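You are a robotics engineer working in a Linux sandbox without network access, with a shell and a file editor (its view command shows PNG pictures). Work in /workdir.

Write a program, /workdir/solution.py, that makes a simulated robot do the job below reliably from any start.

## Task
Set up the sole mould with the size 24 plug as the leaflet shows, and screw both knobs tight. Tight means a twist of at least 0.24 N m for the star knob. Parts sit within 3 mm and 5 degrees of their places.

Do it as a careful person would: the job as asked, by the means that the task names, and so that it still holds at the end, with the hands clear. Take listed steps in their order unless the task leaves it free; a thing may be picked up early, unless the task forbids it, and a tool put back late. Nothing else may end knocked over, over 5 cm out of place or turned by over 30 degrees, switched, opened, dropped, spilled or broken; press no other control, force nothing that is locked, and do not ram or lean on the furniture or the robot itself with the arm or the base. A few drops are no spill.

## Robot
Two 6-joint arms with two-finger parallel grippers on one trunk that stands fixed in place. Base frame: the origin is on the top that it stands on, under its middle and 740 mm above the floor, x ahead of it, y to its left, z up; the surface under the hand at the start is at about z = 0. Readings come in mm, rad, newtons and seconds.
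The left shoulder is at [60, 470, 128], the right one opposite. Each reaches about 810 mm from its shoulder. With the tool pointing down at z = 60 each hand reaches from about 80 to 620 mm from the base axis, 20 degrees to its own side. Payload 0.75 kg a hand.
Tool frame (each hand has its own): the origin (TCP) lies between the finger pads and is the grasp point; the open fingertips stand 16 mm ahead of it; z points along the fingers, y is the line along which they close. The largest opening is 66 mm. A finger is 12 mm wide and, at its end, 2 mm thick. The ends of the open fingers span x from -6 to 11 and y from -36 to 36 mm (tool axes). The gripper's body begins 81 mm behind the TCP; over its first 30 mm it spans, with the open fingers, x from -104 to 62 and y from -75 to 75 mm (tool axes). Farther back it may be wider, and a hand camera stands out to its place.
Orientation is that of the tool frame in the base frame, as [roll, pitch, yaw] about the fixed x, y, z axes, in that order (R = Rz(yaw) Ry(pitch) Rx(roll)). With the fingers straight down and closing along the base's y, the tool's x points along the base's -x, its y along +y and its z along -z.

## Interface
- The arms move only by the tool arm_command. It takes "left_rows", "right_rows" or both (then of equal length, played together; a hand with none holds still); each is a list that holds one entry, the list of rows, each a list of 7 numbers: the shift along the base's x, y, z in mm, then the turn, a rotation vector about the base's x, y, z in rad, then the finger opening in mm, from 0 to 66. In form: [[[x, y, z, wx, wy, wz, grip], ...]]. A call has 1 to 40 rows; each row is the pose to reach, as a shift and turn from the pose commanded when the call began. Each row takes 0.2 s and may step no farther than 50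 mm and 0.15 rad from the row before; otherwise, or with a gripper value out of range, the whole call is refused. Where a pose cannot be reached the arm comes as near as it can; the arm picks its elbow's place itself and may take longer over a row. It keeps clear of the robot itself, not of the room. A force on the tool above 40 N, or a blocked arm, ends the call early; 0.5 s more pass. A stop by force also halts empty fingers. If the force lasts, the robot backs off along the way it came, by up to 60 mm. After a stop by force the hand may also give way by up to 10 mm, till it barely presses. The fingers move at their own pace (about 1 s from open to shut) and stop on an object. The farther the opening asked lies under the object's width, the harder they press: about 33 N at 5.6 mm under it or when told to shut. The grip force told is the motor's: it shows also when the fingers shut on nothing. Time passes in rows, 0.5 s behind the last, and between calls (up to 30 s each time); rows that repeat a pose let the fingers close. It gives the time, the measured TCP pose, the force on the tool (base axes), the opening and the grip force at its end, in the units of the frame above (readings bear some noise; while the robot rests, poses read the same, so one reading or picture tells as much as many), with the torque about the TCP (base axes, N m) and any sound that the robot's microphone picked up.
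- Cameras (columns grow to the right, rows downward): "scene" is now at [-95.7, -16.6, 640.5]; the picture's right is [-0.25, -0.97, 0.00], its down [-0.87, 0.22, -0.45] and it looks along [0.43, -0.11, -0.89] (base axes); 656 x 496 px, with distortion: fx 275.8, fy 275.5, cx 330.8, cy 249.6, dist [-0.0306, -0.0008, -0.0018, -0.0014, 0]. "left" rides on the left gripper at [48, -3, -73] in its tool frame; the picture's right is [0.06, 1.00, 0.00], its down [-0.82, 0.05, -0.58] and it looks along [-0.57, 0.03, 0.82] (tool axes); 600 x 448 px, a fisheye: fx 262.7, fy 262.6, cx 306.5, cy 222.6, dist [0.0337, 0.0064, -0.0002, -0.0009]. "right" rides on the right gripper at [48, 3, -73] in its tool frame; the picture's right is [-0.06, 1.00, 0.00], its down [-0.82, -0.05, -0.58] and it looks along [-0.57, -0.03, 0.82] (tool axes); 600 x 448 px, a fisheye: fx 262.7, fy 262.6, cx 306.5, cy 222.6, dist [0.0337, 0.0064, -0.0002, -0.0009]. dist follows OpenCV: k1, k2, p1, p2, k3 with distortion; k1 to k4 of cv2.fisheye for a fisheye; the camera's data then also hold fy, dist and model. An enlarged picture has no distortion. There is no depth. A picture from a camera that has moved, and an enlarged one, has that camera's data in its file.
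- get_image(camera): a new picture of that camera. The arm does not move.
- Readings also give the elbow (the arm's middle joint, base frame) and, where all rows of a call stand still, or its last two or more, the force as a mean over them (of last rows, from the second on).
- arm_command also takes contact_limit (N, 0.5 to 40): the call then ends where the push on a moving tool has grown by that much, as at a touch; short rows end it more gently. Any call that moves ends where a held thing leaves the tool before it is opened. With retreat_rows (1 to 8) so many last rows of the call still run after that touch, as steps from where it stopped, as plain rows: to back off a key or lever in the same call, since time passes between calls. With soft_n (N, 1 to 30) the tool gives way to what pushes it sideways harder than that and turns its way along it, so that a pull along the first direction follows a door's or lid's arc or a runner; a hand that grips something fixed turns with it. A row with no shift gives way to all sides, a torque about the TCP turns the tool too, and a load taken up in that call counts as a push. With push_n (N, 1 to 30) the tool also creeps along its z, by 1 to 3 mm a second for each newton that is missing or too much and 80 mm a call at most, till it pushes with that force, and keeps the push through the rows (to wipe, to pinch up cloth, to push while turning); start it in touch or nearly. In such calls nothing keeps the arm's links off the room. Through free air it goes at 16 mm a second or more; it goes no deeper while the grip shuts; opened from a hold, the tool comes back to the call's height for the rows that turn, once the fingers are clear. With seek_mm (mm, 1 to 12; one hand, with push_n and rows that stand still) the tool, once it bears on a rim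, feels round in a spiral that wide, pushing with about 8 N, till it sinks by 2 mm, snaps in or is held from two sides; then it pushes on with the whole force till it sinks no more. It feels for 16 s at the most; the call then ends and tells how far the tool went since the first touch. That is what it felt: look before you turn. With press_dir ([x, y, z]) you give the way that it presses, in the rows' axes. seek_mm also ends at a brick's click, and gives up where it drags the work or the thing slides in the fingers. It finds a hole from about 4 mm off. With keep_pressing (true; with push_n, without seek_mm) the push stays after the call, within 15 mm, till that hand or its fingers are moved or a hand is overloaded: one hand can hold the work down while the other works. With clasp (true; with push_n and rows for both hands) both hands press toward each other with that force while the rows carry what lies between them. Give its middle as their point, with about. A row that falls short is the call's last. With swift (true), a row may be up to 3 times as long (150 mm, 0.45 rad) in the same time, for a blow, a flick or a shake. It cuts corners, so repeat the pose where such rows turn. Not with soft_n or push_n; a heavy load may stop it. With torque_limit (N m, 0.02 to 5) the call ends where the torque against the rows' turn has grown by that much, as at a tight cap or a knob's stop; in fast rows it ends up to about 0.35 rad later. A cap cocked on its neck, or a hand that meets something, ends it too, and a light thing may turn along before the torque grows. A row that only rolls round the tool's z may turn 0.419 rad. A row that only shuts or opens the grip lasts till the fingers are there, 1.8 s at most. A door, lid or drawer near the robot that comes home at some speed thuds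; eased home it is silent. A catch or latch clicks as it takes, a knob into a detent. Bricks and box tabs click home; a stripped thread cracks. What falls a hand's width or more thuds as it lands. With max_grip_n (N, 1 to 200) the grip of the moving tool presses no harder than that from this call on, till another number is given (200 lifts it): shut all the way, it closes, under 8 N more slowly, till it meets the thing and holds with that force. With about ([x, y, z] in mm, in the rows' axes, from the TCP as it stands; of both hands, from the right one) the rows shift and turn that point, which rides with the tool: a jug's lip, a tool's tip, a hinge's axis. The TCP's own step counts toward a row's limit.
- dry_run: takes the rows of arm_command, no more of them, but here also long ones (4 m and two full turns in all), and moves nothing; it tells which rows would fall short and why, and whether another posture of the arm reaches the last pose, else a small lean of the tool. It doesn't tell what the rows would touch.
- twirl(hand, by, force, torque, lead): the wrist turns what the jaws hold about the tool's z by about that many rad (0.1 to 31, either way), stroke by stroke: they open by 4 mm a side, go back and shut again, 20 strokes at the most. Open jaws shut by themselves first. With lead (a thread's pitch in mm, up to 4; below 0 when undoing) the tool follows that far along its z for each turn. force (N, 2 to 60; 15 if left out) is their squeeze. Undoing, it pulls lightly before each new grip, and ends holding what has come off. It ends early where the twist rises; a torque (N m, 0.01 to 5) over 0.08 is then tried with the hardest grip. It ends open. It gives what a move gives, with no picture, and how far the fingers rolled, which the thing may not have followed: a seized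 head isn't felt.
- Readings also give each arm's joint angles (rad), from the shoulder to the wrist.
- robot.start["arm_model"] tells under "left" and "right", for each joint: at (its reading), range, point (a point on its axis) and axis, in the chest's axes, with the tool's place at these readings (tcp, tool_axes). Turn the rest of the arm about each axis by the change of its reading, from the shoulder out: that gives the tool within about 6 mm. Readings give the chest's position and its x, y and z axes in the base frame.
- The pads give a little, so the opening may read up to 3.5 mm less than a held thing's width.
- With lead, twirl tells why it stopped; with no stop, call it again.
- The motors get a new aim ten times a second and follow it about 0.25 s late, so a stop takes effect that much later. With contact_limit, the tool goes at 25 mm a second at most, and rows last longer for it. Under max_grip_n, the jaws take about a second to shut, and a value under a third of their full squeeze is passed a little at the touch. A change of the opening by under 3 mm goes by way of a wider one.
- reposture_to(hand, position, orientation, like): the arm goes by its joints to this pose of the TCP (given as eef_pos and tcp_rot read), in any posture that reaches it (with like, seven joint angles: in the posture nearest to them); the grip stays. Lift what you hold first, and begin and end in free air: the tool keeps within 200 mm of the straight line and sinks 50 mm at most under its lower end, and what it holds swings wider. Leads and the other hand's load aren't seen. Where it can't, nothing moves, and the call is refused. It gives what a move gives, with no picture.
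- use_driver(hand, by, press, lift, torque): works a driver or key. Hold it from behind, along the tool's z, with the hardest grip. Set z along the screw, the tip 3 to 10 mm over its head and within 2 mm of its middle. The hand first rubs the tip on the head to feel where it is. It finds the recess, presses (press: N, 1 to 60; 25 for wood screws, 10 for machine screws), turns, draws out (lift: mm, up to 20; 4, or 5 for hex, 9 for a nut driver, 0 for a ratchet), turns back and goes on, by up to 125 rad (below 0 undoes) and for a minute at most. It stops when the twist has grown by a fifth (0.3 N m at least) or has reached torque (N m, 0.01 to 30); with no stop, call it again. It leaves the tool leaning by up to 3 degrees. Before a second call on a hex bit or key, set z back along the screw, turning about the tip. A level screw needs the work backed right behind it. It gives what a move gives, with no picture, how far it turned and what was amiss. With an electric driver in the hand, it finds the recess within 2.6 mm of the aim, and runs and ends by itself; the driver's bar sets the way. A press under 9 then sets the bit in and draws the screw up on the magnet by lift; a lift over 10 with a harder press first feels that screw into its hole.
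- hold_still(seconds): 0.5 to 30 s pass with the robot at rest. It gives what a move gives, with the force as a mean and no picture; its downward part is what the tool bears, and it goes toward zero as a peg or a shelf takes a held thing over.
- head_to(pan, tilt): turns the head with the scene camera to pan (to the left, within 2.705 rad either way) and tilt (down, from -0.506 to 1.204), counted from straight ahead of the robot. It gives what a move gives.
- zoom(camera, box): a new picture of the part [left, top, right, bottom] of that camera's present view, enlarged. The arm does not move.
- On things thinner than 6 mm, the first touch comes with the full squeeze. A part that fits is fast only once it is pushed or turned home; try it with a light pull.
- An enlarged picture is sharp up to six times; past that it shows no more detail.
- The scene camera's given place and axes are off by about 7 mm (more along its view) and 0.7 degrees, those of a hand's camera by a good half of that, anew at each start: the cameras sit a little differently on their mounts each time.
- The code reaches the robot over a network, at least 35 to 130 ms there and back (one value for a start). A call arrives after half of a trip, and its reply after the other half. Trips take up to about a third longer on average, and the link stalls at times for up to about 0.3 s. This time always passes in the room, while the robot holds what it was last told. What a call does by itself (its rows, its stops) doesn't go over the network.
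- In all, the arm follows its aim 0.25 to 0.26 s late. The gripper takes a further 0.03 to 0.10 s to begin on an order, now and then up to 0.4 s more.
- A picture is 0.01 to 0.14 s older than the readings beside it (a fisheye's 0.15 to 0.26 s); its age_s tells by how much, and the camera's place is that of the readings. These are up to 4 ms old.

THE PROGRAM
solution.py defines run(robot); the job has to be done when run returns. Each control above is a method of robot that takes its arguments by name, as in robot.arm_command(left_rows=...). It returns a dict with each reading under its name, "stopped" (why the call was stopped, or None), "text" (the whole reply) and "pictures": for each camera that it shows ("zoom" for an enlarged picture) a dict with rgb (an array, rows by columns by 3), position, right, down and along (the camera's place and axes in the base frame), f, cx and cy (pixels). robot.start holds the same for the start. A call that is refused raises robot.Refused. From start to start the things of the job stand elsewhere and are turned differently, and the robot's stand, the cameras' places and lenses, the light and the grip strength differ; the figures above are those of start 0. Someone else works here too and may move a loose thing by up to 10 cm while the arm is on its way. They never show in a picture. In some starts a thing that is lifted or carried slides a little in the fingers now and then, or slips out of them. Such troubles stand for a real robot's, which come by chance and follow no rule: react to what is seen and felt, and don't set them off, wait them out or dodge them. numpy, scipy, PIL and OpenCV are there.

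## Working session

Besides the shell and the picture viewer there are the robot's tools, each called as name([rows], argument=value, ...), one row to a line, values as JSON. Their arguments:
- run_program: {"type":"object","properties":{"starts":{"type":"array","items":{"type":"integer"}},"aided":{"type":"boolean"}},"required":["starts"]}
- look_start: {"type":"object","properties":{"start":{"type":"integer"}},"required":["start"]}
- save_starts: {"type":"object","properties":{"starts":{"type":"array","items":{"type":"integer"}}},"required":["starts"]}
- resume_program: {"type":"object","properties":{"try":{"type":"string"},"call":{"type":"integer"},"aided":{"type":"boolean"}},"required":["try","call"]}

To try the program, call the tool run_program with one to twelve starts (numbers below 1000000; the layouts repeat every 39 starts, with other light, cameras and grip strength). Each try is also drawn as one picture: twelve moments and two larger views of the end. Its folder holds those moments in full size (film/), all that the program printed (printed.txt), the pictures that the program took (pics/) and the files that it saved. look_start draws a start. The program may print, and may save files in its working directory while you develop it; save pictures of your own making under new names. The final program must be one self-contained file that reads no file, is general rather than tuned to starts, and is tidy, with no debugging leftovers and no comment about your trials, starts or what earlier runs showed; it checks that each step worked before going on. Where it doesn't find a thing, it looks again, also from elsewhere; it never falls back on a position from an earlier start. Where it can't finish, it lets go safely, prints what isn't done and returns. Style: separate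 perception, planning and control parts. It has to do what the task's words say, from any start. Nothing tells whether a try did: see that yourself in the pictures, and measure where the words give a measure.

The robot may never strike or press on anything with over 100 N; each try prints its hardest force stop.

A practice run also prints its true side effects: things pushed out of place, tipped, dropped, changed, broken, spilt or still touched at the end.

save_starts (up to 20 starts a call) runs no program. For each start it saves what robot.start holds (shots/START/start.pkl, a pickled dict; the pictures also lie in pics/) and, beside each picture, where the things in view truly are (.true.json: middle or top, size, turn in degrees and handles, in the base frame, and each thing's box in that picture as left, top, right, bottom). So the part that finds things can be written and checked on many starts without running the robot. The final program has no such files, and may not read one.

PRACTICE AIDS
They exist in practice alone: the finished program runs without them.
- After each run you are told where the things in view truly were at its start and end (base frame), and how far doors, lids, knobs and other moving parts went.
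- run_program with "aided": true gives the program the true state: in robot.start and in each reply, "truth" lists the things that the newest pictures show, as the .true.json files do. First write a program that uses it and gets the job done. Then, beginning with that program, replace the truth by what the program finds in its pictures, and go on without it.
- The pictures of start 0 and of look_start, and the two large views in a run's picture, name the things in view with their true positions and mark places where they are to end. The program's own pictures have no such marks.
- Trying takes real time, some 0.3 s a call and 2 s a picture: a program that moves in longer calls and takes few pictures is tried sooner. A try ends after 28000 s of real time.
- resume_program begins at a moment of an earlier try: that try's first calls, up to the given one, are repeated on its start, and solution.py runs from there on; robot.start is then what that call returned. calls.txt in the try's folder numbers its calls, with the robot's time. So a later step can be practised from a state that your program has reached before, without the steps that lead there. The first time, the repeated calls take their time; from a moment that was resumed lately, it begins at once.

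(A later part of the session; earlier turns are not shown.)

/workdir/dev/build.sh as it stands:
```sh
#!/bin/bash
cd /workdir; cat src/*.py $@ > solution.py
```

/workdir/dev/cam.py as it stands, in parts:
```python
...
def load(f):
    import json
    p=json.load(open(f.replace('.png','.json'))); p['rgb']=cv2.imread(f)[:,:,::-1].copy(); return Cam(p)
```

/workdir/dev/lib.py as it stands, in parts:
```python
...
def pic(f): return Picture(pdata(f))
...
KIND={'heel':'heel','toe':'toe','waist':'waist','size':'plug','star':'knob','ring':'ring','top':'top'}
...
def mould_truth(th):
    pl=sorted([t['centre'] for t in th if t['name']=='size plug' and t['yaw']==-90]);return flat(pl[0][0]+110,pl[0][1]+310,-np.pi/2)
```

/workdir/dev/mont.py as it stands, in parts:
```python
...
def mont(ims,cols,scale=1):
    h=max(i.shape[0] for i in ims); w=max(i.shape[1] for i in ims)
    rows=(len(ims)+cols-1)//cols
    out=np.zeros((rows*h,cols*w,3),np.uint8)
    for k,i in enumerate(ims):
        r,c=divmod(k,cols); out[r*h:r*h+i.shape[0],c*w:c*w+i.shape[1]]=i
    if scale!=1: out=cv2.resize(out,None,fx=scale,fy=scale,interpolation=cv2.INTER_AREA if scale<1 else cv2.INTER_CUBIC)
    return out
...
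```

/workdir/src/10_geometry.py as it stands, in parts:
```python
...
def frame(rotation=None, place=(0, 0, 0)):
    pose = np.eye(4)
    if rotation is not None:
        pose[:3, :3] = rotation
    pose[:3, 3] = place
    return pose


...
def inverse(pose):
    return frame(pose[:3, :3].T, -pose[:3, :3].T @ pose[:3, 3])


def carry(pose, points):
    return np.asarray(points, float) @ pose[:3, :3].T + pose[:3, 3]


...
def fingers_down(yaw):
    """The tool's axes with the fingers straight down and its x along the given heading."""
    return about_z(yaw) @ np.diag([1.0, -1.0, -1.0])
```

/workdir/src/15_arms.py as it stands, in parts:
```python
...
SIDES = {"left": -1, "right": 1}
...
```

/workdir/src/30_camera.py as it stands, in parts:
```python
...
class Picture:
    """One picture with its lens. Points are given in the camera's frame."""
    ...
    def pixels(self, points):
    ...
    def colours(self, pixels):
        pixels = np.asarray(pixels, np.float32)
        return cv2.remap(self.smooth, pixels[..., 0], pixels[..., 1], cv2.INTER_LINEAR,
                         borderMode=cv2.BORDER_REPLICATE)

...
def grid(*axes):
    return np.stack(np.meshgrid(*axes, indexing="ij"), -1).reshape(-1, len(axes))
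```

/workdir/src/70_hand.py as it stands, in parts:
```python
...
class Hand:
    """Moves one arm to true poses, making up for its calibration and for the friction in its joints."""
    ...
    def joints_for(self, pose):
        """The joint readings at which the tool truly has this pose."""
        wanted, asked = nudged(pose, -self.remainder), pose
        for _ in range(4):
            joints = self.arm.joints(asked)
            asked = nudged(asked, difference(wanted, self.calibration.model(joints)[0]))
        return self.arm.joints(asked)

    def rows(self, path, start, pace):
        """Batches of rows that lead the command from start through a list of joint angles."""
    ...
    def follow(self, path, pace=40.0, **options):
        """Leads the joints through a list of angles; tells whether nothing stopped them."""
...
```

View /workdir/start0/pics/000_scene.png

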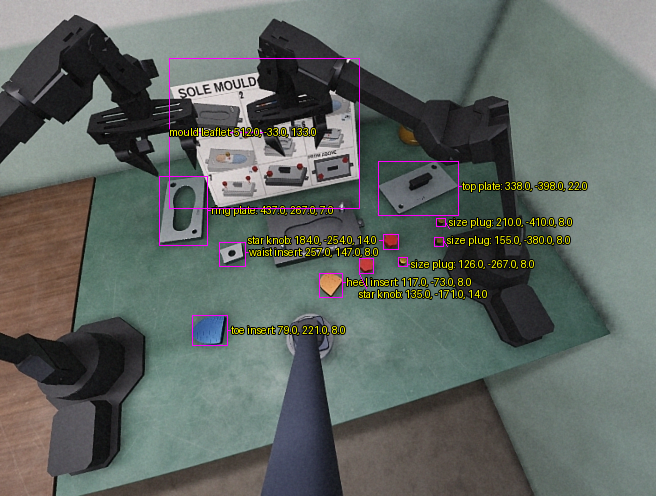

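```bash
cd /workdir; ls runs/009_start7 runs/009_start7/pics | head -150; cat dev/e4.py dev/geo3.py dev/hand3.py dev/fing2.py; cat shots/0/pics/000_scene.true.json | head -60; ls shots/0 shots/0/pics
```

```text
runs/009_start7:
calls.txt
film
film.png
pics
printed.txt
scene.pkl
solution.py

runs/009_start7/pics:
000_left.json
000_left.png
000_right.json
000_right.png
000_scene.json
000_scene.png
009_scene.json
009_scene.png
010_zoom.json
010_zoom.png
011_zoom.json
011_zoom.png
012_zoom.json
012_zoom.png
013_zoom.json
013_zoom.png
014_zoom.json
014_zoom.png
015_zoom.json
015_zoom.png
016_zoom.json
016_zoom.png
017_zoom.json
017_zoom.png
018_zoom.json
018_zoom.png
019_zoom.json
019_zoom.png
020_zoom.json
020_zoom.png
029_right.json
029_right.png
030_zoom.json
030_zoom.png
033_right.json
033_right.png
034_zoom.json
034_zoom.png
038_right.json
038_right.png
039_zoom.json
039_zoom.png
042_right.json
042_right.png
043_zoom.json
043_zoom.png
047_right.json
047_right.png
048_zoom.json
048_zoom.png
056_right.json
056_right.png
057_zoom.json
057_zoom.png
064_right.json
064_right.png
066_zoom.json
066_zoom.png
074_right.json
074_right.png
075_zoom.json
075_zoom.png
082_right.json
082_right.png
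083_zoom.json
083_zoom.png
088_right.json
088_right.png
089_zoom.json
089_zoom.png
094_right.json
094_right.png
095_zoom.json
095_zoom.png
101_right.json
101_right.png
102_zoom.json
102_zoom.png
108_right.json
108_right.png
109_zoom.json
109_zoom.png
116_right.json
116_right.png
117_zoom.json
117_zoom.png
126_right.json
126_right.png
127_zoom.json
127_zoom.png
134_right.json
134_right.png
135_zoom.json
135_zoom.png
144_right.json
144_right.png
145_zoom.json
145_zoom.png
153_right.json
153_right.png
154_zoom.json
154_zoom.png
161_right.json
161_right.png
162_zoom.json
162_zoom.png
168_right.json
168_right.png
169_zoom.json
169_zoom.png
179_left.json
179_left.png
180_zoom.json
180_zoom.png
184_left.json
184_left.png
185_zoom.json
185_zoom.png
188_left.json
188_left.png
189_zoom.json
189_zoom.png
192_left.json
192_left.png
193_zoom.json
193_zoom.png
196_left.json
196_left.png
197_zoom.json
197_zoom.png
205_left.json
205_left.png
206_zoom.json
206_zoom.png
214_left.json
214_left.png
215_zoom.json
215_zoom.png
def run(robot):
    x=X(robot);rng=np.random.default_rng(1)
    def park(h):
        jmove(x,h,T_(down(np.pi),[300,-500*SG[h],300]))
    park('left');park('right')
    robot.head_to(pan=0,tilt=1.0)
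    r=x.rec('img',robot.get_image(camera='scene')); cam=Cam(r['pictures']['scene'])
    th=r['truth']; pl=[t for t in th if t['name']=='size plug' and t['yaw']==-90]; pl.sort(key=lambda t:t['centre'][0]); m=np.array(pl[0]['centre'])+[110,310,20]
    def z(P,rad):
        P=np.array(P,float);c=cam.proj(P); w=max(55,rad*cam.f[0]/((P-cam.T[:3,3])@cam.T[:3,2])); 
        x.rec(('zoom','scene'),robot.zoom(camera='scene',box=[int(c[0]-w),int(c[1]-w*.756),int(c[0]+w),int(c[1]+w*.756)]))
    z(m,160)
    th=[t for t in th if t['name'].split()[0] in('heel','toe','waist','size','star','ring','top')]
    for t in th: z(t['centre'],max(t['size'])*.75)
    for h in ('right','left'):
        tg=[m]*8+[np.array(t['centre']) for t in th for k in range(2 if 'plate' in t['name'] else 1)]
        first=True
        for P in tg:
            for tries in range(60):
                R=rv([*rng.normal(0,.1,2),0])@down(rng.uniform(-np.pi,np.pi));p=P+[*rng.normal(0,25,2),0];p[2]=rng.uniform(85,170) if P is m else rng.uniform(70,130)
                q=ik(h,T_(R,p))
                if q is not None and abs(q[5])<2.8 and q[2]>.45 and q[1]<1.1 and q[4]<2.1 and np.hypot(*p[:2])>170 and np.hypot(p[0]-60,p[1]+470*SG[h])>230 and (p[0]<m[0]+50 or abs(p[1]-m[1])>340) and abs(p[1])<480: break
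            else: continue
            C=pose(x.last,h)
            if C[2,3]<150: C[2,3]=150; jmove(x,h,C) if ik(h,C) is not None else 0
            U=T_(R,p);U[2,3]=max(150,p[2])
            if ik(h,U) is not None: jmove(x,h,U)
            jmove(x,h,T_(R,p));shot(x,h,[170,20,430,240])
            if first:
                first=False
                for g in (40,20,0,66): x.rel(h,[0,0,0],grip=g);shot(x,h,[170,100,430,320])
        C=pose(x.last,h);C[2,3]=170;jmove(x,h,C);park(h)
    x.save()
from lib import *
def scene(run,n=None):
    fs=sorted(glob.glob(run+'/pics/*.png'));k=[i for i,f in enumerate(fs) if 'scene' in f][1];zs=[]
    for f in fs[k+1:]:
        if 'zoom' not in f: break
        zs.append(pic(f))
    th=json.load(open(run.replace('runs/','').split('start')[1].join(['shots/','/pics/000_scene.true.json'])))['things']
    if os.path.exists(run+'/log.pkl'): th=[r for t,r in pickle.load(open(run+'/log.pkl','rb')) if t=='img'][0]['truth']
    T=[Thing(k,p,[.3,.3,0,0,0,.005 if k not in('plug',) else 0]) for k,p in truths(th)]+[Thing('mould',mould_truth(th),[3,3,0,0,0,.02])]
    v=View(zs,zs[0].reported,[7,7,10,.012,.012,.012])
    for sc in (4,1):
        tr=traces_of([v],T,T);st=grid(np.arange(-10,11)*.0008*sc,np.arange(-10,11)*.0008*sc,np.arange(-4,5)*.001*sc,np.arange(-4,5)*1.*sc)
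        B=np.zeros((6,4));B[3:,:3]=v.pose[:3,:3];B[:3,3]=v.pose[:3,2]
        s=sweep(tr,[t.by_view@B for t in tr],st);v.pose=nudged(v.pose,B@st[s.argmax()])
    fit([v],T,reaches=(8,6,4,3,2,2,1.5,1.5,1.5))
    return v,T,th
if __name__=='__main__':
  for run in sorted(glob.glob('runs/006*'))+sorted(glob.glob('runs/009*')):
    v,T,th=scene(run);print(run,difference(v.pose,v.pictures[0].reported)*[1,1,1,57,57,57],T[-1].place,np.degrees(yaw_of(T[-1].pose)),[(t.kind,round(support([v],t,T)[0],2)) for t in T].__repr__().replace('np.float64',''))
    pickle.dump((v.pose,[(t.kind,t.pose) for t in T]),open(run+'/scene.pkl','wb'))
    if run.endswith('9'): cv2.imwrite('tmp/m.png',mont([draw(v,T,k,1.4)[60:-60,90:-90] for k in (1,2,3,4,8,9)],3))
from lib import *
from fing2 import NOM
cv2.setNumThreads(1)
old=pickle.load(open('tmp/hand1.pkl','rb'));out=[]
for run in ('runs/009_start24','runs/009_start7'):
    start=pickle.load(open('shots/'+run.split('start')[1]+'/start.pkl','rb'))
    _,th=pickle.load(open(run+'/scene.pkl','rb'));fs=sorted(glob.glob(run+'/pics/*.png'))
    if '24' in run: th=[t for t in th if t[0]!='top']
    for h in NOM:
        K=Kinematics(start,h);C=Calibration(K);idx=[k for k,f in enumerate(fs) if f.endswith(h+'.png')][1:]
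        for r,hh,n,q,read,cam,cov,M_,f,f2,o,tot in old:
            if (r,hh)==(run,h) and tot>.68: C.learn(q,moved_by(Belief(cam,cov),inverse(M_)));M=M_
        C2=Calibration(K);print(run,h)
        for n,i in enumerate(idx):
            if n in(1,2,3): continue
            o=65.9;ps=[pic(fs[i]),pic(fs[i+1])]
            for p in ps: mask_rim(p);mask_fingers(p,M,o)
            read=ps[0].reported@inverse(NOM[h]);T=[Thing(k,p) for k,p in th];q=K.joints(read)
            b=moved_by(C.believe(q),M);v=View(ps[:1],b.pose,b.cov*9+np.diag([2,2,2,.01,.01,.01])**2);c0=v.cov
            fit([v],T,reaches=(6,4,3,2));v.pictures=ps;v.cov=c0;fit([v],T,reaches=(3,2,1.5,1.5))
            sup=[(t.kind,*support([View(ps[:1],v.pose)],t,T)) for t in T];tot=sum(a*b for _,a,b in sup)/sum(b for _,a,b in sup)
            seen=moved_by(v,inverse(M));d=difference(seen.pose,C2.believe(q).pose);C2.learn(q,seen)
            print(n,d*[1,1,1,57,57,57],'%.2f'%tot,np.sqrt(np.diag(seen.cov))[:3]);out.append((run,h,n,q,read,v.pose,v.cov,M,fs[i],fs[i+1],o,tot))
        print(C2.values*np.where(C2.SPREAD<.1,1000,1));print('res',np.std([difference(s.pose,C2.believe(q).pose) for q,s in C2.sightings],0)*[1,1,1,57,57,57])
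pickle.dump(out,open('tmp/hand3.pkl','wb'))
from lib import *
from scipy.optimize import least_squares
cv2.setNumThreads(1)
def tool(r,h): return frame(Rotation.from_euler('xyz',r[h+'_tcp_rot']).as_matrix(),r[h+'_eef_pos'])
NOM={h:frame(Rotation.from_rotvec(v).as_matrix(),p) for h,v,p in(('left',[-0.4903,-0.4618,1.4594],[47.7,-2.85,-73.1]),('right',[-0.4692,-0.4982,1.5744],[47.7,2.85,-73.1]))}
if __name__=='__main__':
  sets=[]
  for run in ('runs/009_start24','runs/009_start7'):
    fs=sorted(glob.glob(run+'/pics/*.png'))
    for h in NOM:
        i=[k for k,f in enumerate(fs) if f.endswith(h+'.png')][1]
        ps=[(pic(fs[i+k]),o) for k,o in((9,65.9),(3,40),(5,20),(8,65.9),(2,40),(4,20))]
        M,s=find_mount([ps[0][0]],NOM[h],65.9);print(run,h,difference(M,NOM[h])*[1,1,1,57,57,57],s);sets.append([h,M,ps])
  for s in range(39):
    d=pickle.load(open(f'shots/{s}/start.pkl','rb'))
    for h in NOM:
        p=Picture(d['pictures'][h]);M,sc=find_mount([p],NOM[h],65.9)
        if sc>.6: sets.append([h,M,[(p,65.9)]])
  D=np.array([difference(M,NOM[h]) for h,M,_ in sets]);print(len(D),D.mean(0)*[1,1,1,57,57,57],D.std(0)*[1,1,1,57,57,57])
  print('cam axes sd',(D[:,:3]@NOM['left'][:3,:3]).std(0))
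  x=np.array([4.8,-4.8,0,0,-22,5.5,1.2,7,20.])
  def E(x): return [((x[0],x[2],16),(x[1],x[3],16)),((x[1],x[3],16),(x[4],x[5],-35)),((x[0],x[6],16),(x[7],x[8],-12))]
  import lib
  for it in range(5):
    H=np.zeros((9,9));g=np.zeros(9);rs=[]
    for S in sets:
        h,M,ps=S;A=[];b=[]
        for p,o in ps:
            lib.FINGER_EDGES=E(x);f=Thing('plug',frame());f.shape=[FingerOutline(o)];t=Trace(View([p],M),p,f,())
            if len(t.points)!=144: continue
            t.project();off,w=t.match(3 if it<2 else 1.5);w=np.sqrt(w/(1+(off/.7)**2))/.5;rs+=list(off)
            J=[]
            for k in range(9):
                lib.FINGER_EDGES=E(x+np.eye(9)[k]*.01);J.append((np.einsum('ni,nij->nj',t.normals,t.by_thing[...,:3])*(FingerOutline(o).rows[:,:3]-t.points)).sum(1)*100)
            A.append(np.c_[np.array(J).T,np.einsum('ni,nij->nj',t.normals,t.by_view)]*w[:,None]);b.append(off*w)
        if not A: continue
        A=np.concatenate(A);b=np.concatenate(b);P=np.diag(1/np.array([4,3,4,.005,.005,.005])**2);N=A.T@A;N[9:,9:]+=P;v=A.T@b;v[9:]+=P@difference(NOM[h],M)
        K=np.linalg.inv(N[9:,9:]);H+=N[:9,:9]-N[:9,9:]@K@N[9:,:9];g+=v[:9]-N[:9,9:]@K@v[9:];S+=[K,v[9:],N[9:,:9]]
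    dx=np.linalg.solve(H+np.eye(9)*.01,g);x=x+dx
    for S in sets:
        if len(S)>3: S[1]=nudged(S[1],S[3]@(S[4]-S[5]@dx));del S[3:]
    print(x,np.median(np.abs(rs)),np.sqrt(np.diag(np.linalg.inv(H))))
  D=np.array([difference(M,NOM[h]) for h,M,_ in sets]);print(len(D),D.mean(0)*[1,1,1,57,57,57],D.std(0)*[1,1,1,57,57,57]);print(D[:4]*[1,1,1,57,57,57])
  ims=[]
  for p,o in sets[0][2][3:]+sets[1][2][:3]:
    mask_rim(p);mask_fingers(p,sets[0 if len(ims)<3 else 1][1],o);im=(255*(p.rgb[:,:,::-1]/255.)**.55).astype('u1');im[p.usable==0,2]=150;ims.append(im[-448:])
  cv2.imwrite('tmp/m.png',mont(ims,3,.7))
{"time_s": 0.0, "things": [{"name": "heel insert", "centre": [117.0, -73.0, 8.0], "size": [46.0, 49.0, 16.0], "yaw": -141.0, "tilt": 0, "foot_top_z": [0.0, 16.0], "box": [319, 273, 342, 297]}, {"name": "waist insert", "centre": [257.0, 147.0, 8.0], "size": [41.0, 58.0, 16.0], "yaw": 8.0, "tilt": 0, "foot_top_z": [0.0, 16.0], "box": [219, 242, 245, 266]}, {"name": "toe insert", "centre": [79.0, 221.0, 8.0], "size": [66.0, 62.0, 16.0], "yaw": 75.0, "tilt": 0, "foot_top_z": [0.0, 16.0], "box": [192, 315, 227, 345]}, {"name": "size plug", "centre": [126.0, -267.0, 8.0], "size": [18.0, 18.0, 16.0], "yaw": -141.0, "tilt": 0, "foot_top_z": [0.0, 16.0], "box": [398, 257, 407, 266]}, {"name": "ring plate", "centre": [437.0, 267.0, 7.0], "size": [210.0, 110.0, 14.0], "yaw": -6.0, "tilt": 0, "foot_top_z": [0.0, 14.0], "box": [159, 176, 207, 245]}, {"name": "top plate", "centre": [338.0, -398.0, 22.0], "size": [210.0, 110.0, 43.0], "yaw": -77.0, "tilt": 0, "foot_top_z": [0.0, 43.0], "box": [378, 161, 458, 215]}, {"name": "star knob", "centre": [135.0, -171.0, 14.0], "size": [36.0, 36.0, 27.0], "yaw": -150.0, "tilt": 0, "foot_top_z": [0.0, 27.0], "box": [359, 258, 373, 273]}, {"name":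 "star knob", "centre": [184.0, -254.0, 14.0], "size": [36.0, 36.0, 27.0], "yaw": -93.0, "tilt": 0, "foot_top_z": [0.0, 27.0], "box": [383, 234, 398, 249]}, {"name": "mould leaflet", "centre": [512.0, -33.0, 133.0], "size": [420.0, 193.0, 265.0], "yaw": -90.0, "tilt": 0, "foot_top_z": [0.0, 265.0], "box": [169, 58, 359, 208]}, {"name": "size plug", "centre": [155.0, -380.0, 8.0], "size": [18.0, 18.0, 16.0], "yaw": -90.0, "tilt": 0, "foot_top_z": [0.0, 16.0], "box": [434, 237, 443, 246]}, {"name": "size plug", "centre": [210.0, -410.0, 8.0], "size": [18.0, 18.0, 16.0], "yaw": -90.0, "tilt": 0, "foot_top_z": [0.0, 16.0], "box": [436, 218, 445, 226]}]}shots/0:
pics
start.pkl

shots/0/pics:
000_left.json
000_left.png
000_left.true.json
000_right.json
000_right.png
000_right.true.json
000_scene.json
000_scene.png
000_scene.true.json
```

```bash
cd /workdir; cat dev/mont.py; python3 dev/mont.py tmp/m.png 2 1.0 runs/009_start7/pics/009_scene.png runs/009_start7/pics/010_zoom.png runs/009_start24/pics/009_scene.png runs/009_start24/pics/010_zoom.png; python3 dev/mont.py tmp/m2.png 3 0.8 runs/009_start7/pics/{029_right,030_zoom,056_right,057_zoom,116_right,117_zoom}.png; ls runs/004_start5/pics runs/005_start5/pics
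```

```text
import cv2,numpy as np,sys
def mont(ims,cols,scale=1):
    h=max(i.shape[0] for i in ims); w=max(i.shape[1] for i in ims)
    rows=(len(ims)+cols-1)//cols
    out=np.zeros((rows*h,cols*w,3),np.uint8)
    for k,i in enumerate(ims):
        r,c=divmod(k,cols); out[r*h:r*h+i.shape[0],c*w:c*w+i.shape[1]]=i
    if scale!=1: out=cv2.resize(out,None,fx=scale,fy=scale,interpolation=cv2.INTER_AREA if scale<1 else cv2.INTER_CUBIC)
    return out
if __name__=='__main__':
    out,cols,scale=sys.argv[1],int(sys.argv[2]),float(sys.argv[3])
    ims=[]
    for f in sys.argv[4:]:
        i=cv2.imread(f); cv2.putText(i,'/'.join(f.split('/')[-3:])[-34:],(3,14),0,0.45,(0,255,255),1); ims.append(i)
    cv2.imwrite(out,mont(ims,cols,scale))
runs/004_start5/pics:
000_left.json
000_left.png
000_right.json
000_right.png
000_scene.json
000_scene.png
002_scene.json
002_scene.png
003_zoom.json
003_zoom.png
004_zoom.json
004_zoom.png
005_zoom.json
005_zoom.png
006_zoom.json
006_zoom.png
007_zoom.json
007_zoom.png
008_zoom.json
008_zoom.png
009_zoom.json
009_zoom.png
010_zoom.json
010_zoom.png
011_zoom.json
011_zoom.png

runs/005_start5/pics:
000_left.json
000_left.png
000_right.json
000_right.png
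000_scene.json
000_scene.png
006_right.json
006_right.png
012_right.json
012_right.png
013_zoom.json
013_zoom.png
014_zoom.json
014_zoom.png
015_zoom.json
015_zoom.png
022_right.json
022_right.png
024_right.json
024_right.png
025_scene.json
025_scene.png[ WARN:0@0.041] global loadsave.cpp:275 findDecoder imread_('runs/009_start24/pics/009_scene.png'): can't open/read file: check file path/integrity
Traceback (most recent call last):
  File "/workdir/dev/mont.py", line 15, in <module>
    cv2.imwrite(out,mont(ims,cols,scale))
                    ~~~~^^^^^^^^^^^^^^^^
  File "/workdir/dev/mont.py", line 3, in mont
    h=max(i.shape[0] for i in ims); w=max(i.shape[1] for i in ims)
  File "/workdir/dev/mont.py", line 3, in <genexpr>
    h=max(i.shape[0] for i in ims); w=max(i.shape[1] for i in ims)
          ^^^^^^^
AttributeError: 'NoneType' object has no attribute 'shape'
```

View /workdir/tmp/m.png

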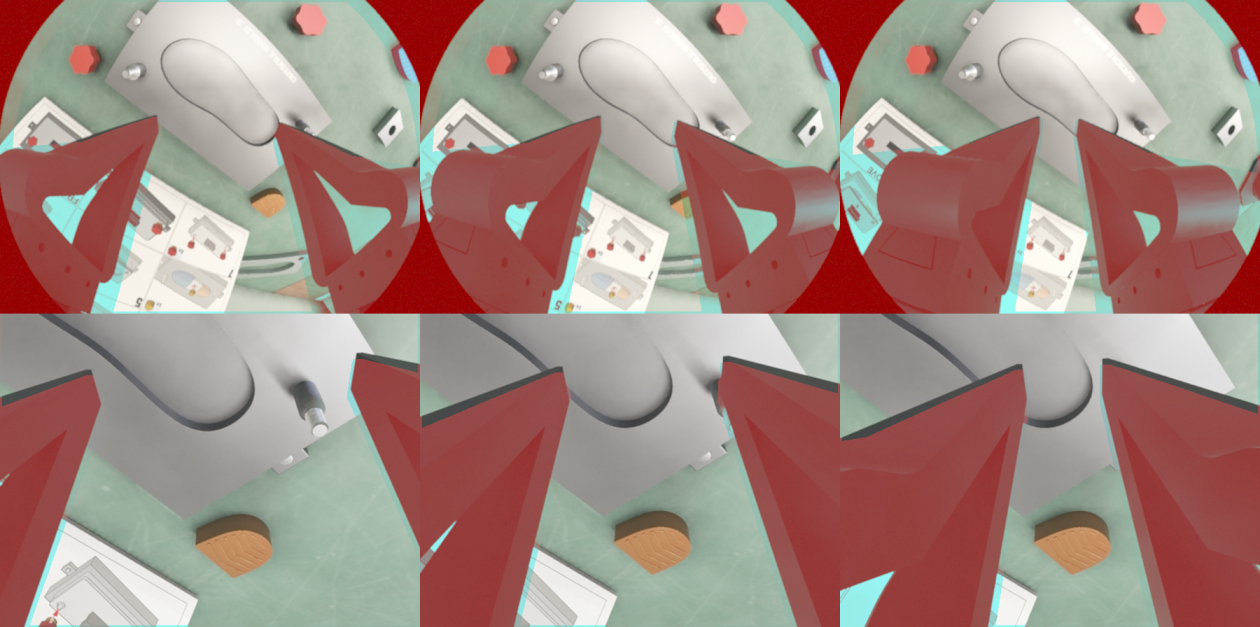

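View /workdir/tmp/m2.png

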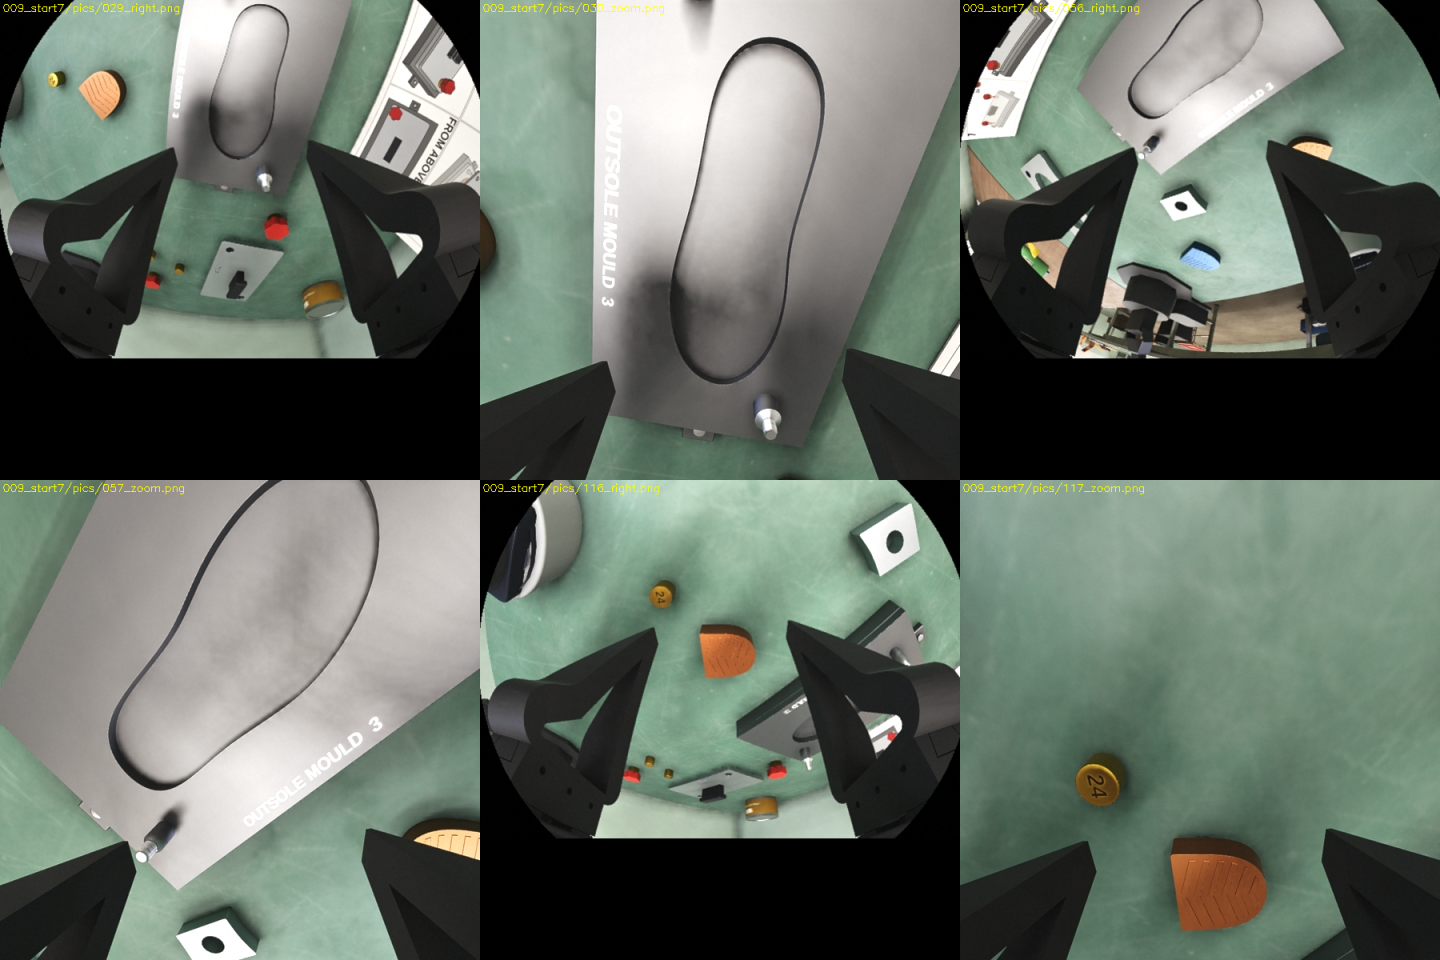

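```bash
cd /workdir; ls runs/009_start24/pics | head -24; python3 dev/mont.py tmp/m.png 2 1.0 runs/009_start7/pics/009_scene.png runs/009_start7/pics/010_zoom.png $(ls runs/009_start24/pics/*scene.png | tail -1) $(ls runs/006_start3/pics/*scene.png | tail -1);  python3 dev/mont.py tmp/m2.png 3 0.8 runs/004_start5/pics/00[3-9]_zoom.png runs/004_start5/pics/01?_zoom.png
```

```text
000_left.json
000_left.png
000_right.json
000_right.png
000_scene.json
000_scene.png
006_scene.json
006_scene.png
007_zoom.json
007_zoom.png
008_zoom.json
008_zoom.png
009_zoom.json
009_zoom.png
010_zoom.json
010_zoom.png
011_zoom.json
011_zoom.png
012_zoom.json
012_zoom.png
013_zoom.json
013_zoom.png
014_zoom.json
014_zoom.png
```

View /workdir/tmp/m.png

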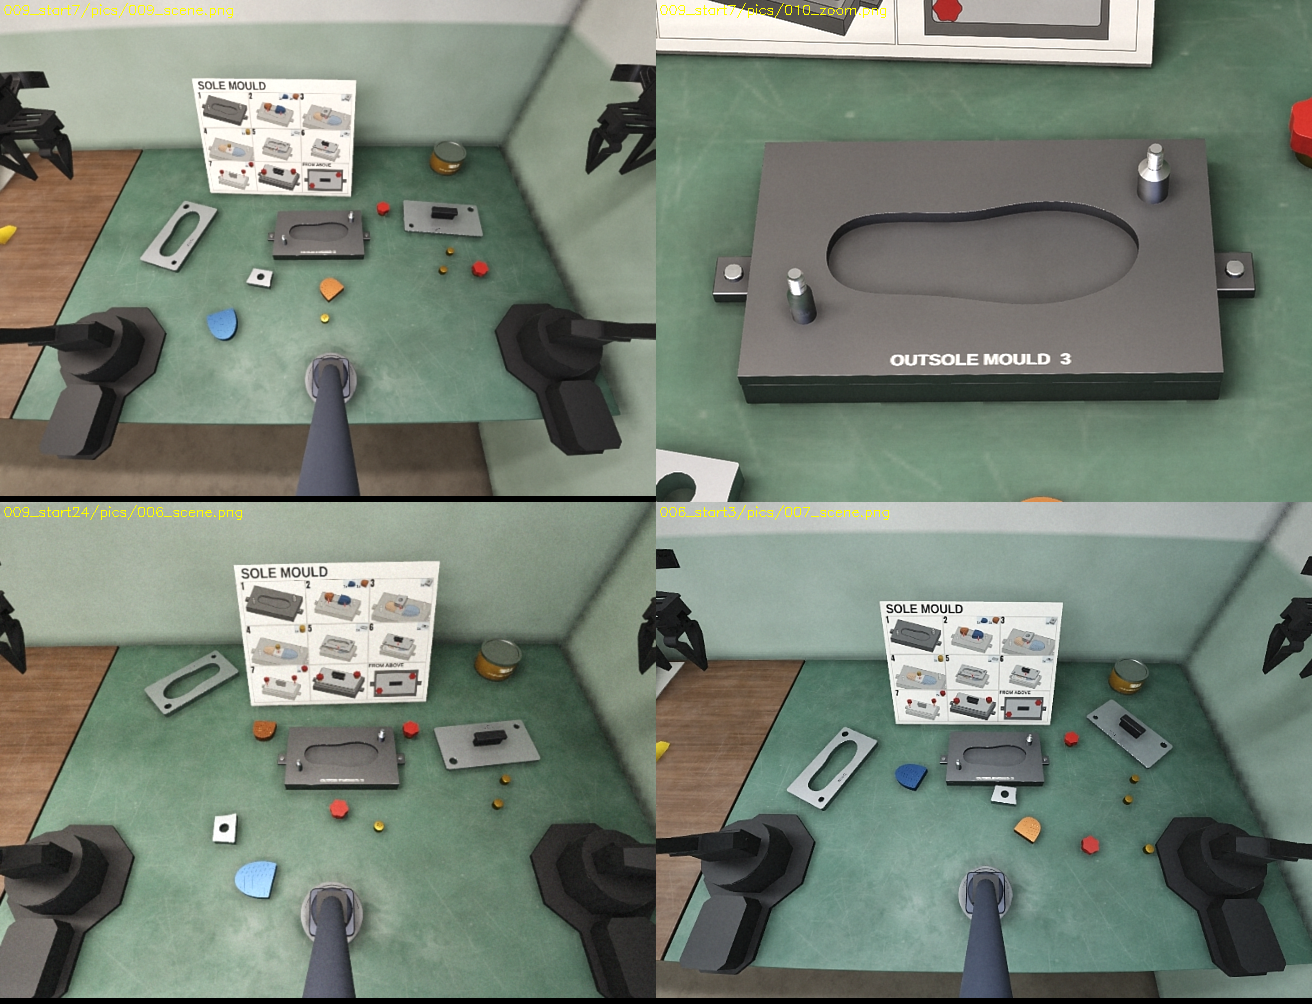

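View /workdir/tmp/m2.png

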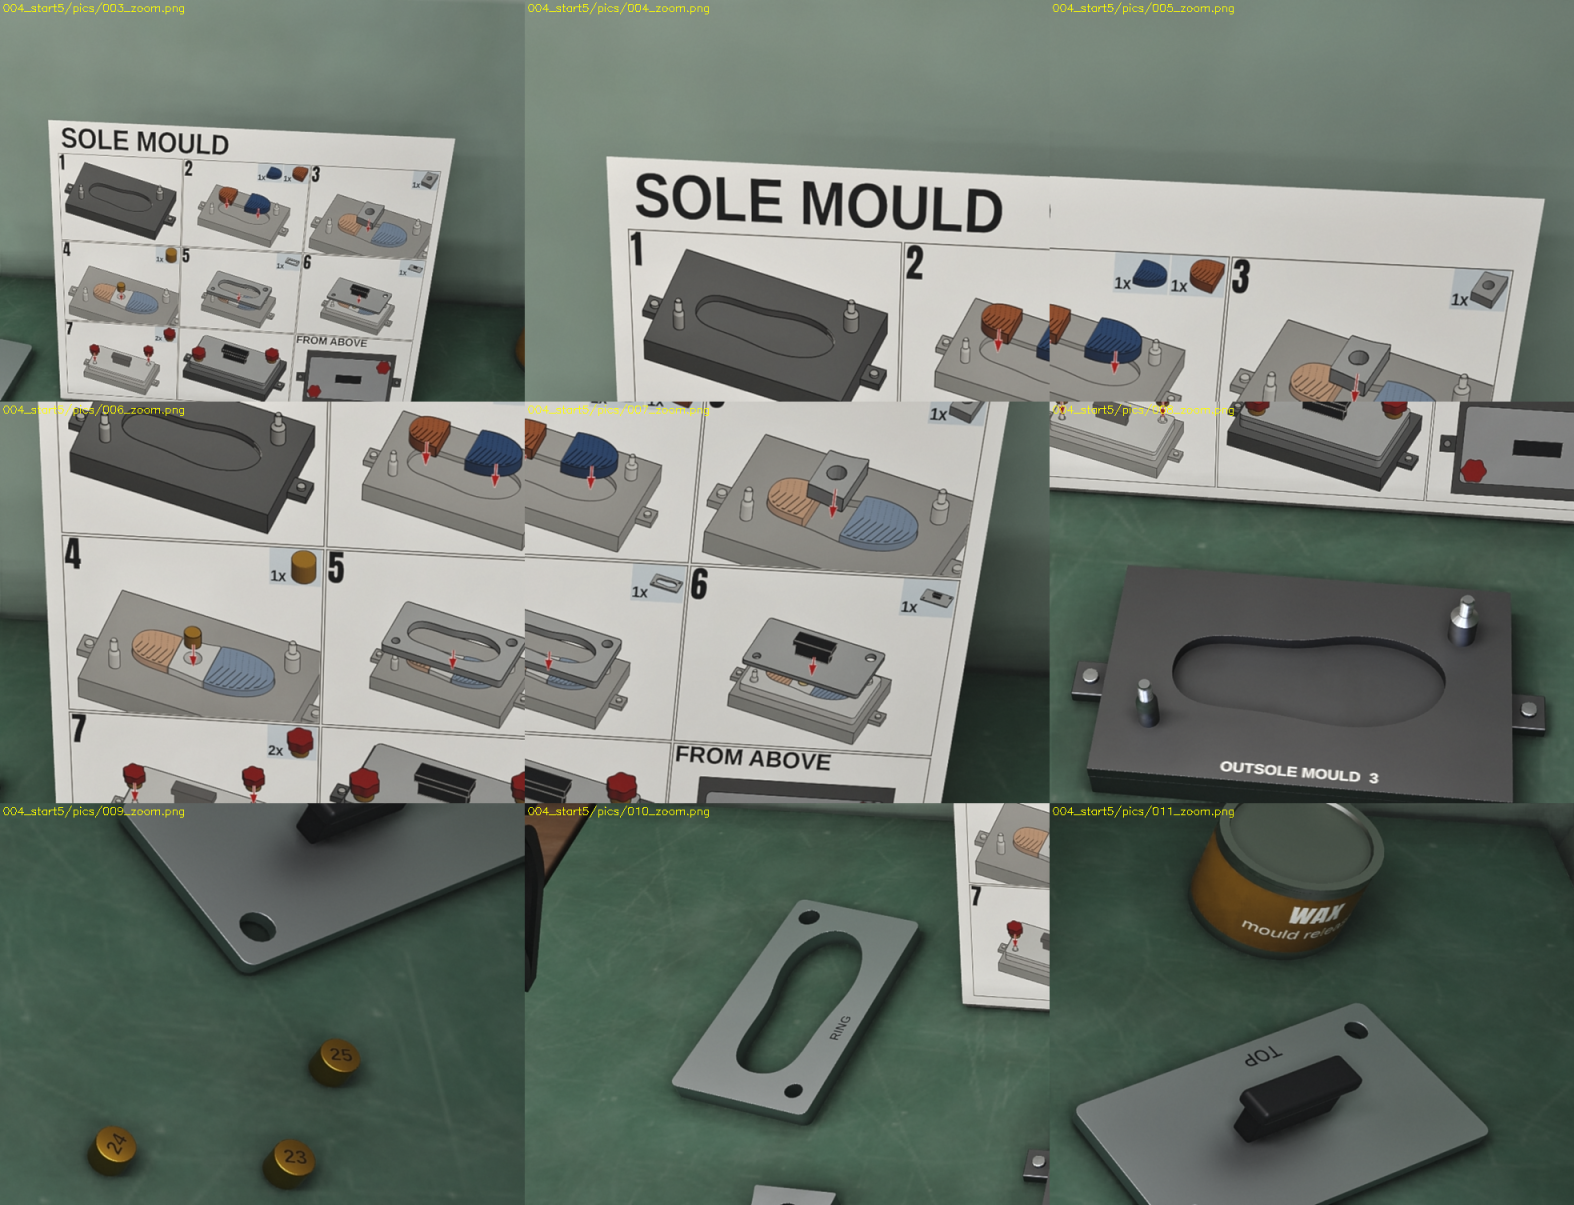

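```bash
cd /workdir; export OMP_NUM_THREADS=1 OPENBLAS_NUM_THREADS=1; cat > dev/col.py <<'E'
from lib import *
tiles={};rows={}
for s in range(39):
    p=pic(f'shots/{s}/pics/000_scene.png');th=json.load(open(f'shots/{s}/pics/000_scene.true.json'))['things']
    G=np.c_[grid(np.arange(80,500,10.),np.arange(-350,350,10.)),np.zeros(42*70)]
    tab=np.median(p.colours(p.pixels(carry(inverse(p.reported),G))[None])[0],0)
    rows.setdefault('table',[]).append(tab)
    for t in th:
        k=KIND.get(t['name'].split()[0]);b=t['box'];c=((b[0]+b[2])//2,(b[1]+b[3])//2)
        if 'leaf' in t['name']: print(s,t['centre'],t['size'],t['yaw'],mould_truth(th)[:2,3],tab)
        if k in('heel','toe','waist','knob','plug'):
            r=20 if k in('heel','toe','waist') else 10
            im=cv2.getRectSubPix(p.rgb[:,:,::-1].copy(),(2*r,2*r),c);tiles.setdefault(k,[]).append(cv2.resize(im,(60,60),interpolation=cv2.INTER_CUBIC))
cv2.imwrite('tmp/m.png',np.concatenate([mont(v[:78],26) for v in tiles.values()]))
E
python3 dev/col.py
```

```text
0 [512.0, -33.0, 133.0] [420.0, 193.0, 265.0] -90.0 [265. -70.] [ 86.87 103.84  98.68]
1 [634.0, -70.0, 133.0] [420.0, 193.0, 265.0] -90.0 [365. -70.] [ 87.84 117.38 111.73]
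2 [634.0, -70.0, 133.0] [420.0, 193.0, 265.0] -90.0 [365. -70.] [ 94.74 121.76 112.18]
3 [525.0, 38.0, 133.0] [420.0, 193.0, 265.0] -90.0 [315. -20.] [ 92.37 115.94 106.8 ]
4 [552.0, 100.0, 133.0] [420.0, 193.0, 265.0] -86.0 [315. -20.] [ 88.7  110.35 102.58]
7 [616.0, 144.0, 133.0] [420.0, 193.0, 265.0] -93.0 [365.  30.] [106.44 126.6  109.13]
8 [620.0, -8.0, 133.0] [420.0, 193.0, 265.0] -89.0 [365. -70.] [ 75.57 105.4   99.62]
9 [634.0, -70.0, 133.0] [420.0, 193.0, 265.0] -90.0 [365. -70.] [ 86.   103.32  89.71]
10 [630.0, -90.0, 133.0] [420.0, 193.0, 265.0] -91.0 [365. -70.] [ 74.57 101.24  91.71]
12 [634.0, 30.0, 133.0] [420.0, 193.0, 265.0] -90.0 [365.  30.] [ 95.42 124.83 114.2 ]
13 [634.0, -70.0, 133.0] [420.0, 193.0, 265.0] -90.0 [365. -70.] [ 81.6  112.73 105.14]
14 [634.0, -70.0, 133.0] [420.0, 193.0, 265.0] -90.0 [365. -70.] [ 77.89 104.21  99.71]
15 [573.0, -4.0, 133.0] [420.0, 193.0, 265.0] -80.0 [365. -20.] [ 81.77 103.13  91.73]Traceback (most recent call last):
  File "/workdir/dev/col.py", line 9, in <module>
    k=KIND.get(t['name'].split()[0]);b=t['box'];c=((b[0]+b[2])//2,(b[1]+b[3])//2)
                                       ~^^^^^^^
KeyError: 'box'
```

View /workdir/tmp/m.png

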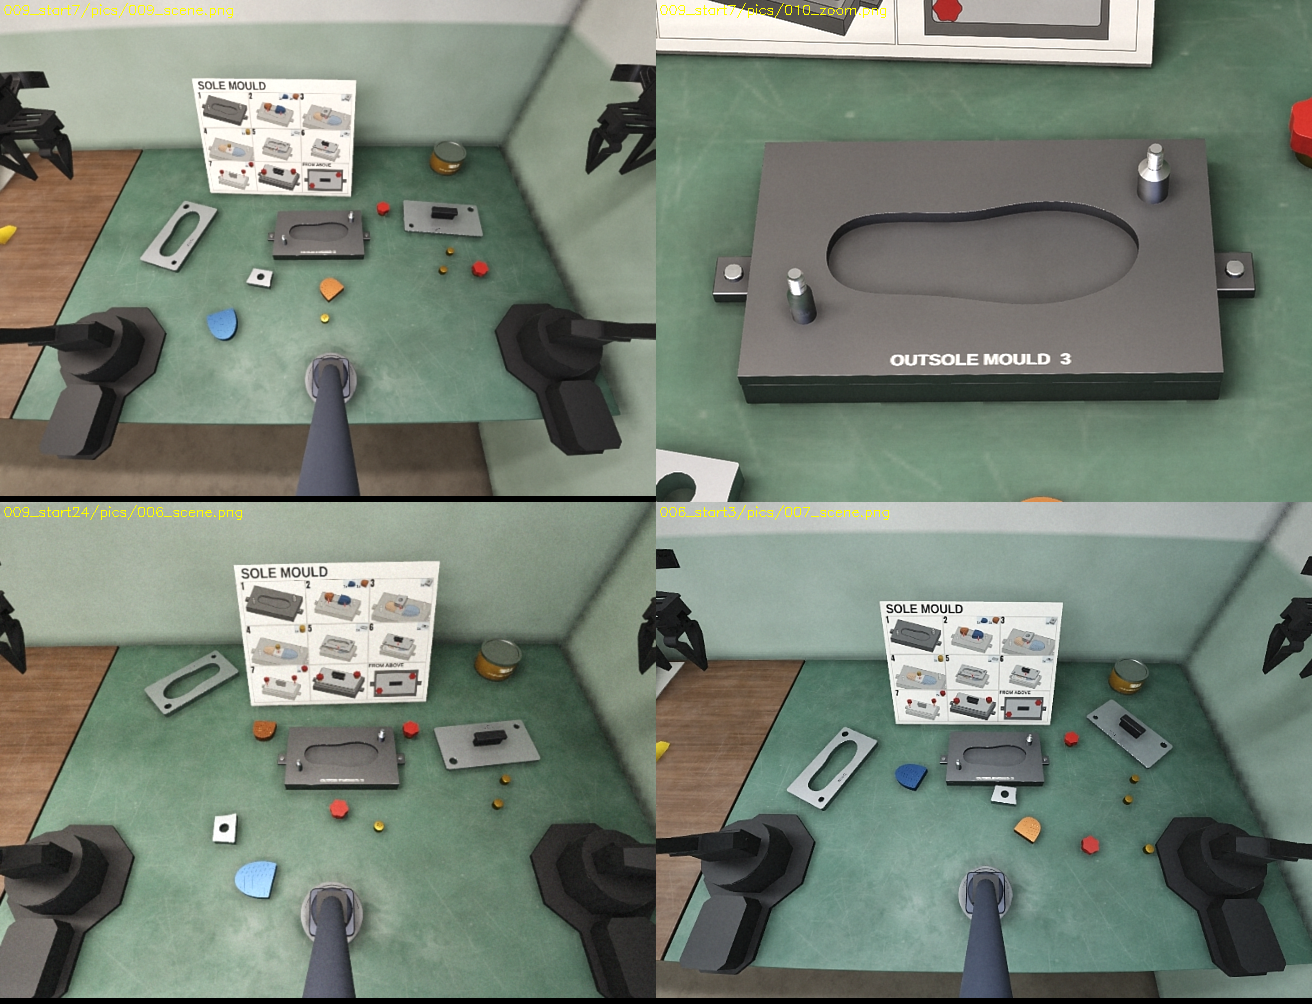

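```bash
cd /workdir; cat > dev/d1.py <<'E'
import pickle
def run(robot):
    rng=np.random.default_rng(1);H={s:Hand(robot,s) for s in SIDES}
    for s,h in H.items():
        h.follow([h.joints_for(frame(fingers_down(np.pi),[290,-500*SIDES[s],300]))])
    robot.head_to(pan=0,tilt=1.0)
    r=robot.get_image(camera='scene');p=Picture(r['pictures']['scene']);th=r['truth']
    pl=sorted([t['centre'] for t in th if t['name']=='size plug' and t['yaw']==-90]);m=np.array(pl[0])+[110,310,20]
    def z(P,rad):
        L=carry(inverse(p.reported),P);c=p.pixels(L);w=max(55,rad*p.focal[0]/L[2])
        robot.zoom(camera='scene',box=[int(c[0]-w),int(c[1]-w*.756),int(c[0]+w),int(c[1]+w*.756)])
    z(m,175)
    for t in th:
        if t['name'].split()[0] in('heel','toe','waist','size','star','ring','top'): z(t['centre'],max(t['size'])*.8)
    reps=[]
    for s,h in H.items():
        P=[m[0]-50,m[1]-70*SIDES[s],130]
        h.follow([h.joints_for(frame(fingers_down(np.pi),[230,-300*SIDES[s],220])),h.joints_for(frame(fingers_down(np.pi+.7*SIDES[s]),P))])
        robot.hold_still(seconds=.5)
        r=robot.get_image(camera=s);r.pop('pictures');reps.append(r);robot.zoom(camera=s,box=[170,100,430,320])
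        h.follow([h.joints_for(frame(fingers_down(np.pi),[230,-300*SIDES[s],220]))])
    st={k:v for k,v in robot.start.items() if k!='pictures'}
    pickle.dump((th,reps,st),open('d.pkl','wb'))
E
dev/build.sh dev/d1.py
```

```text
(no output)
```

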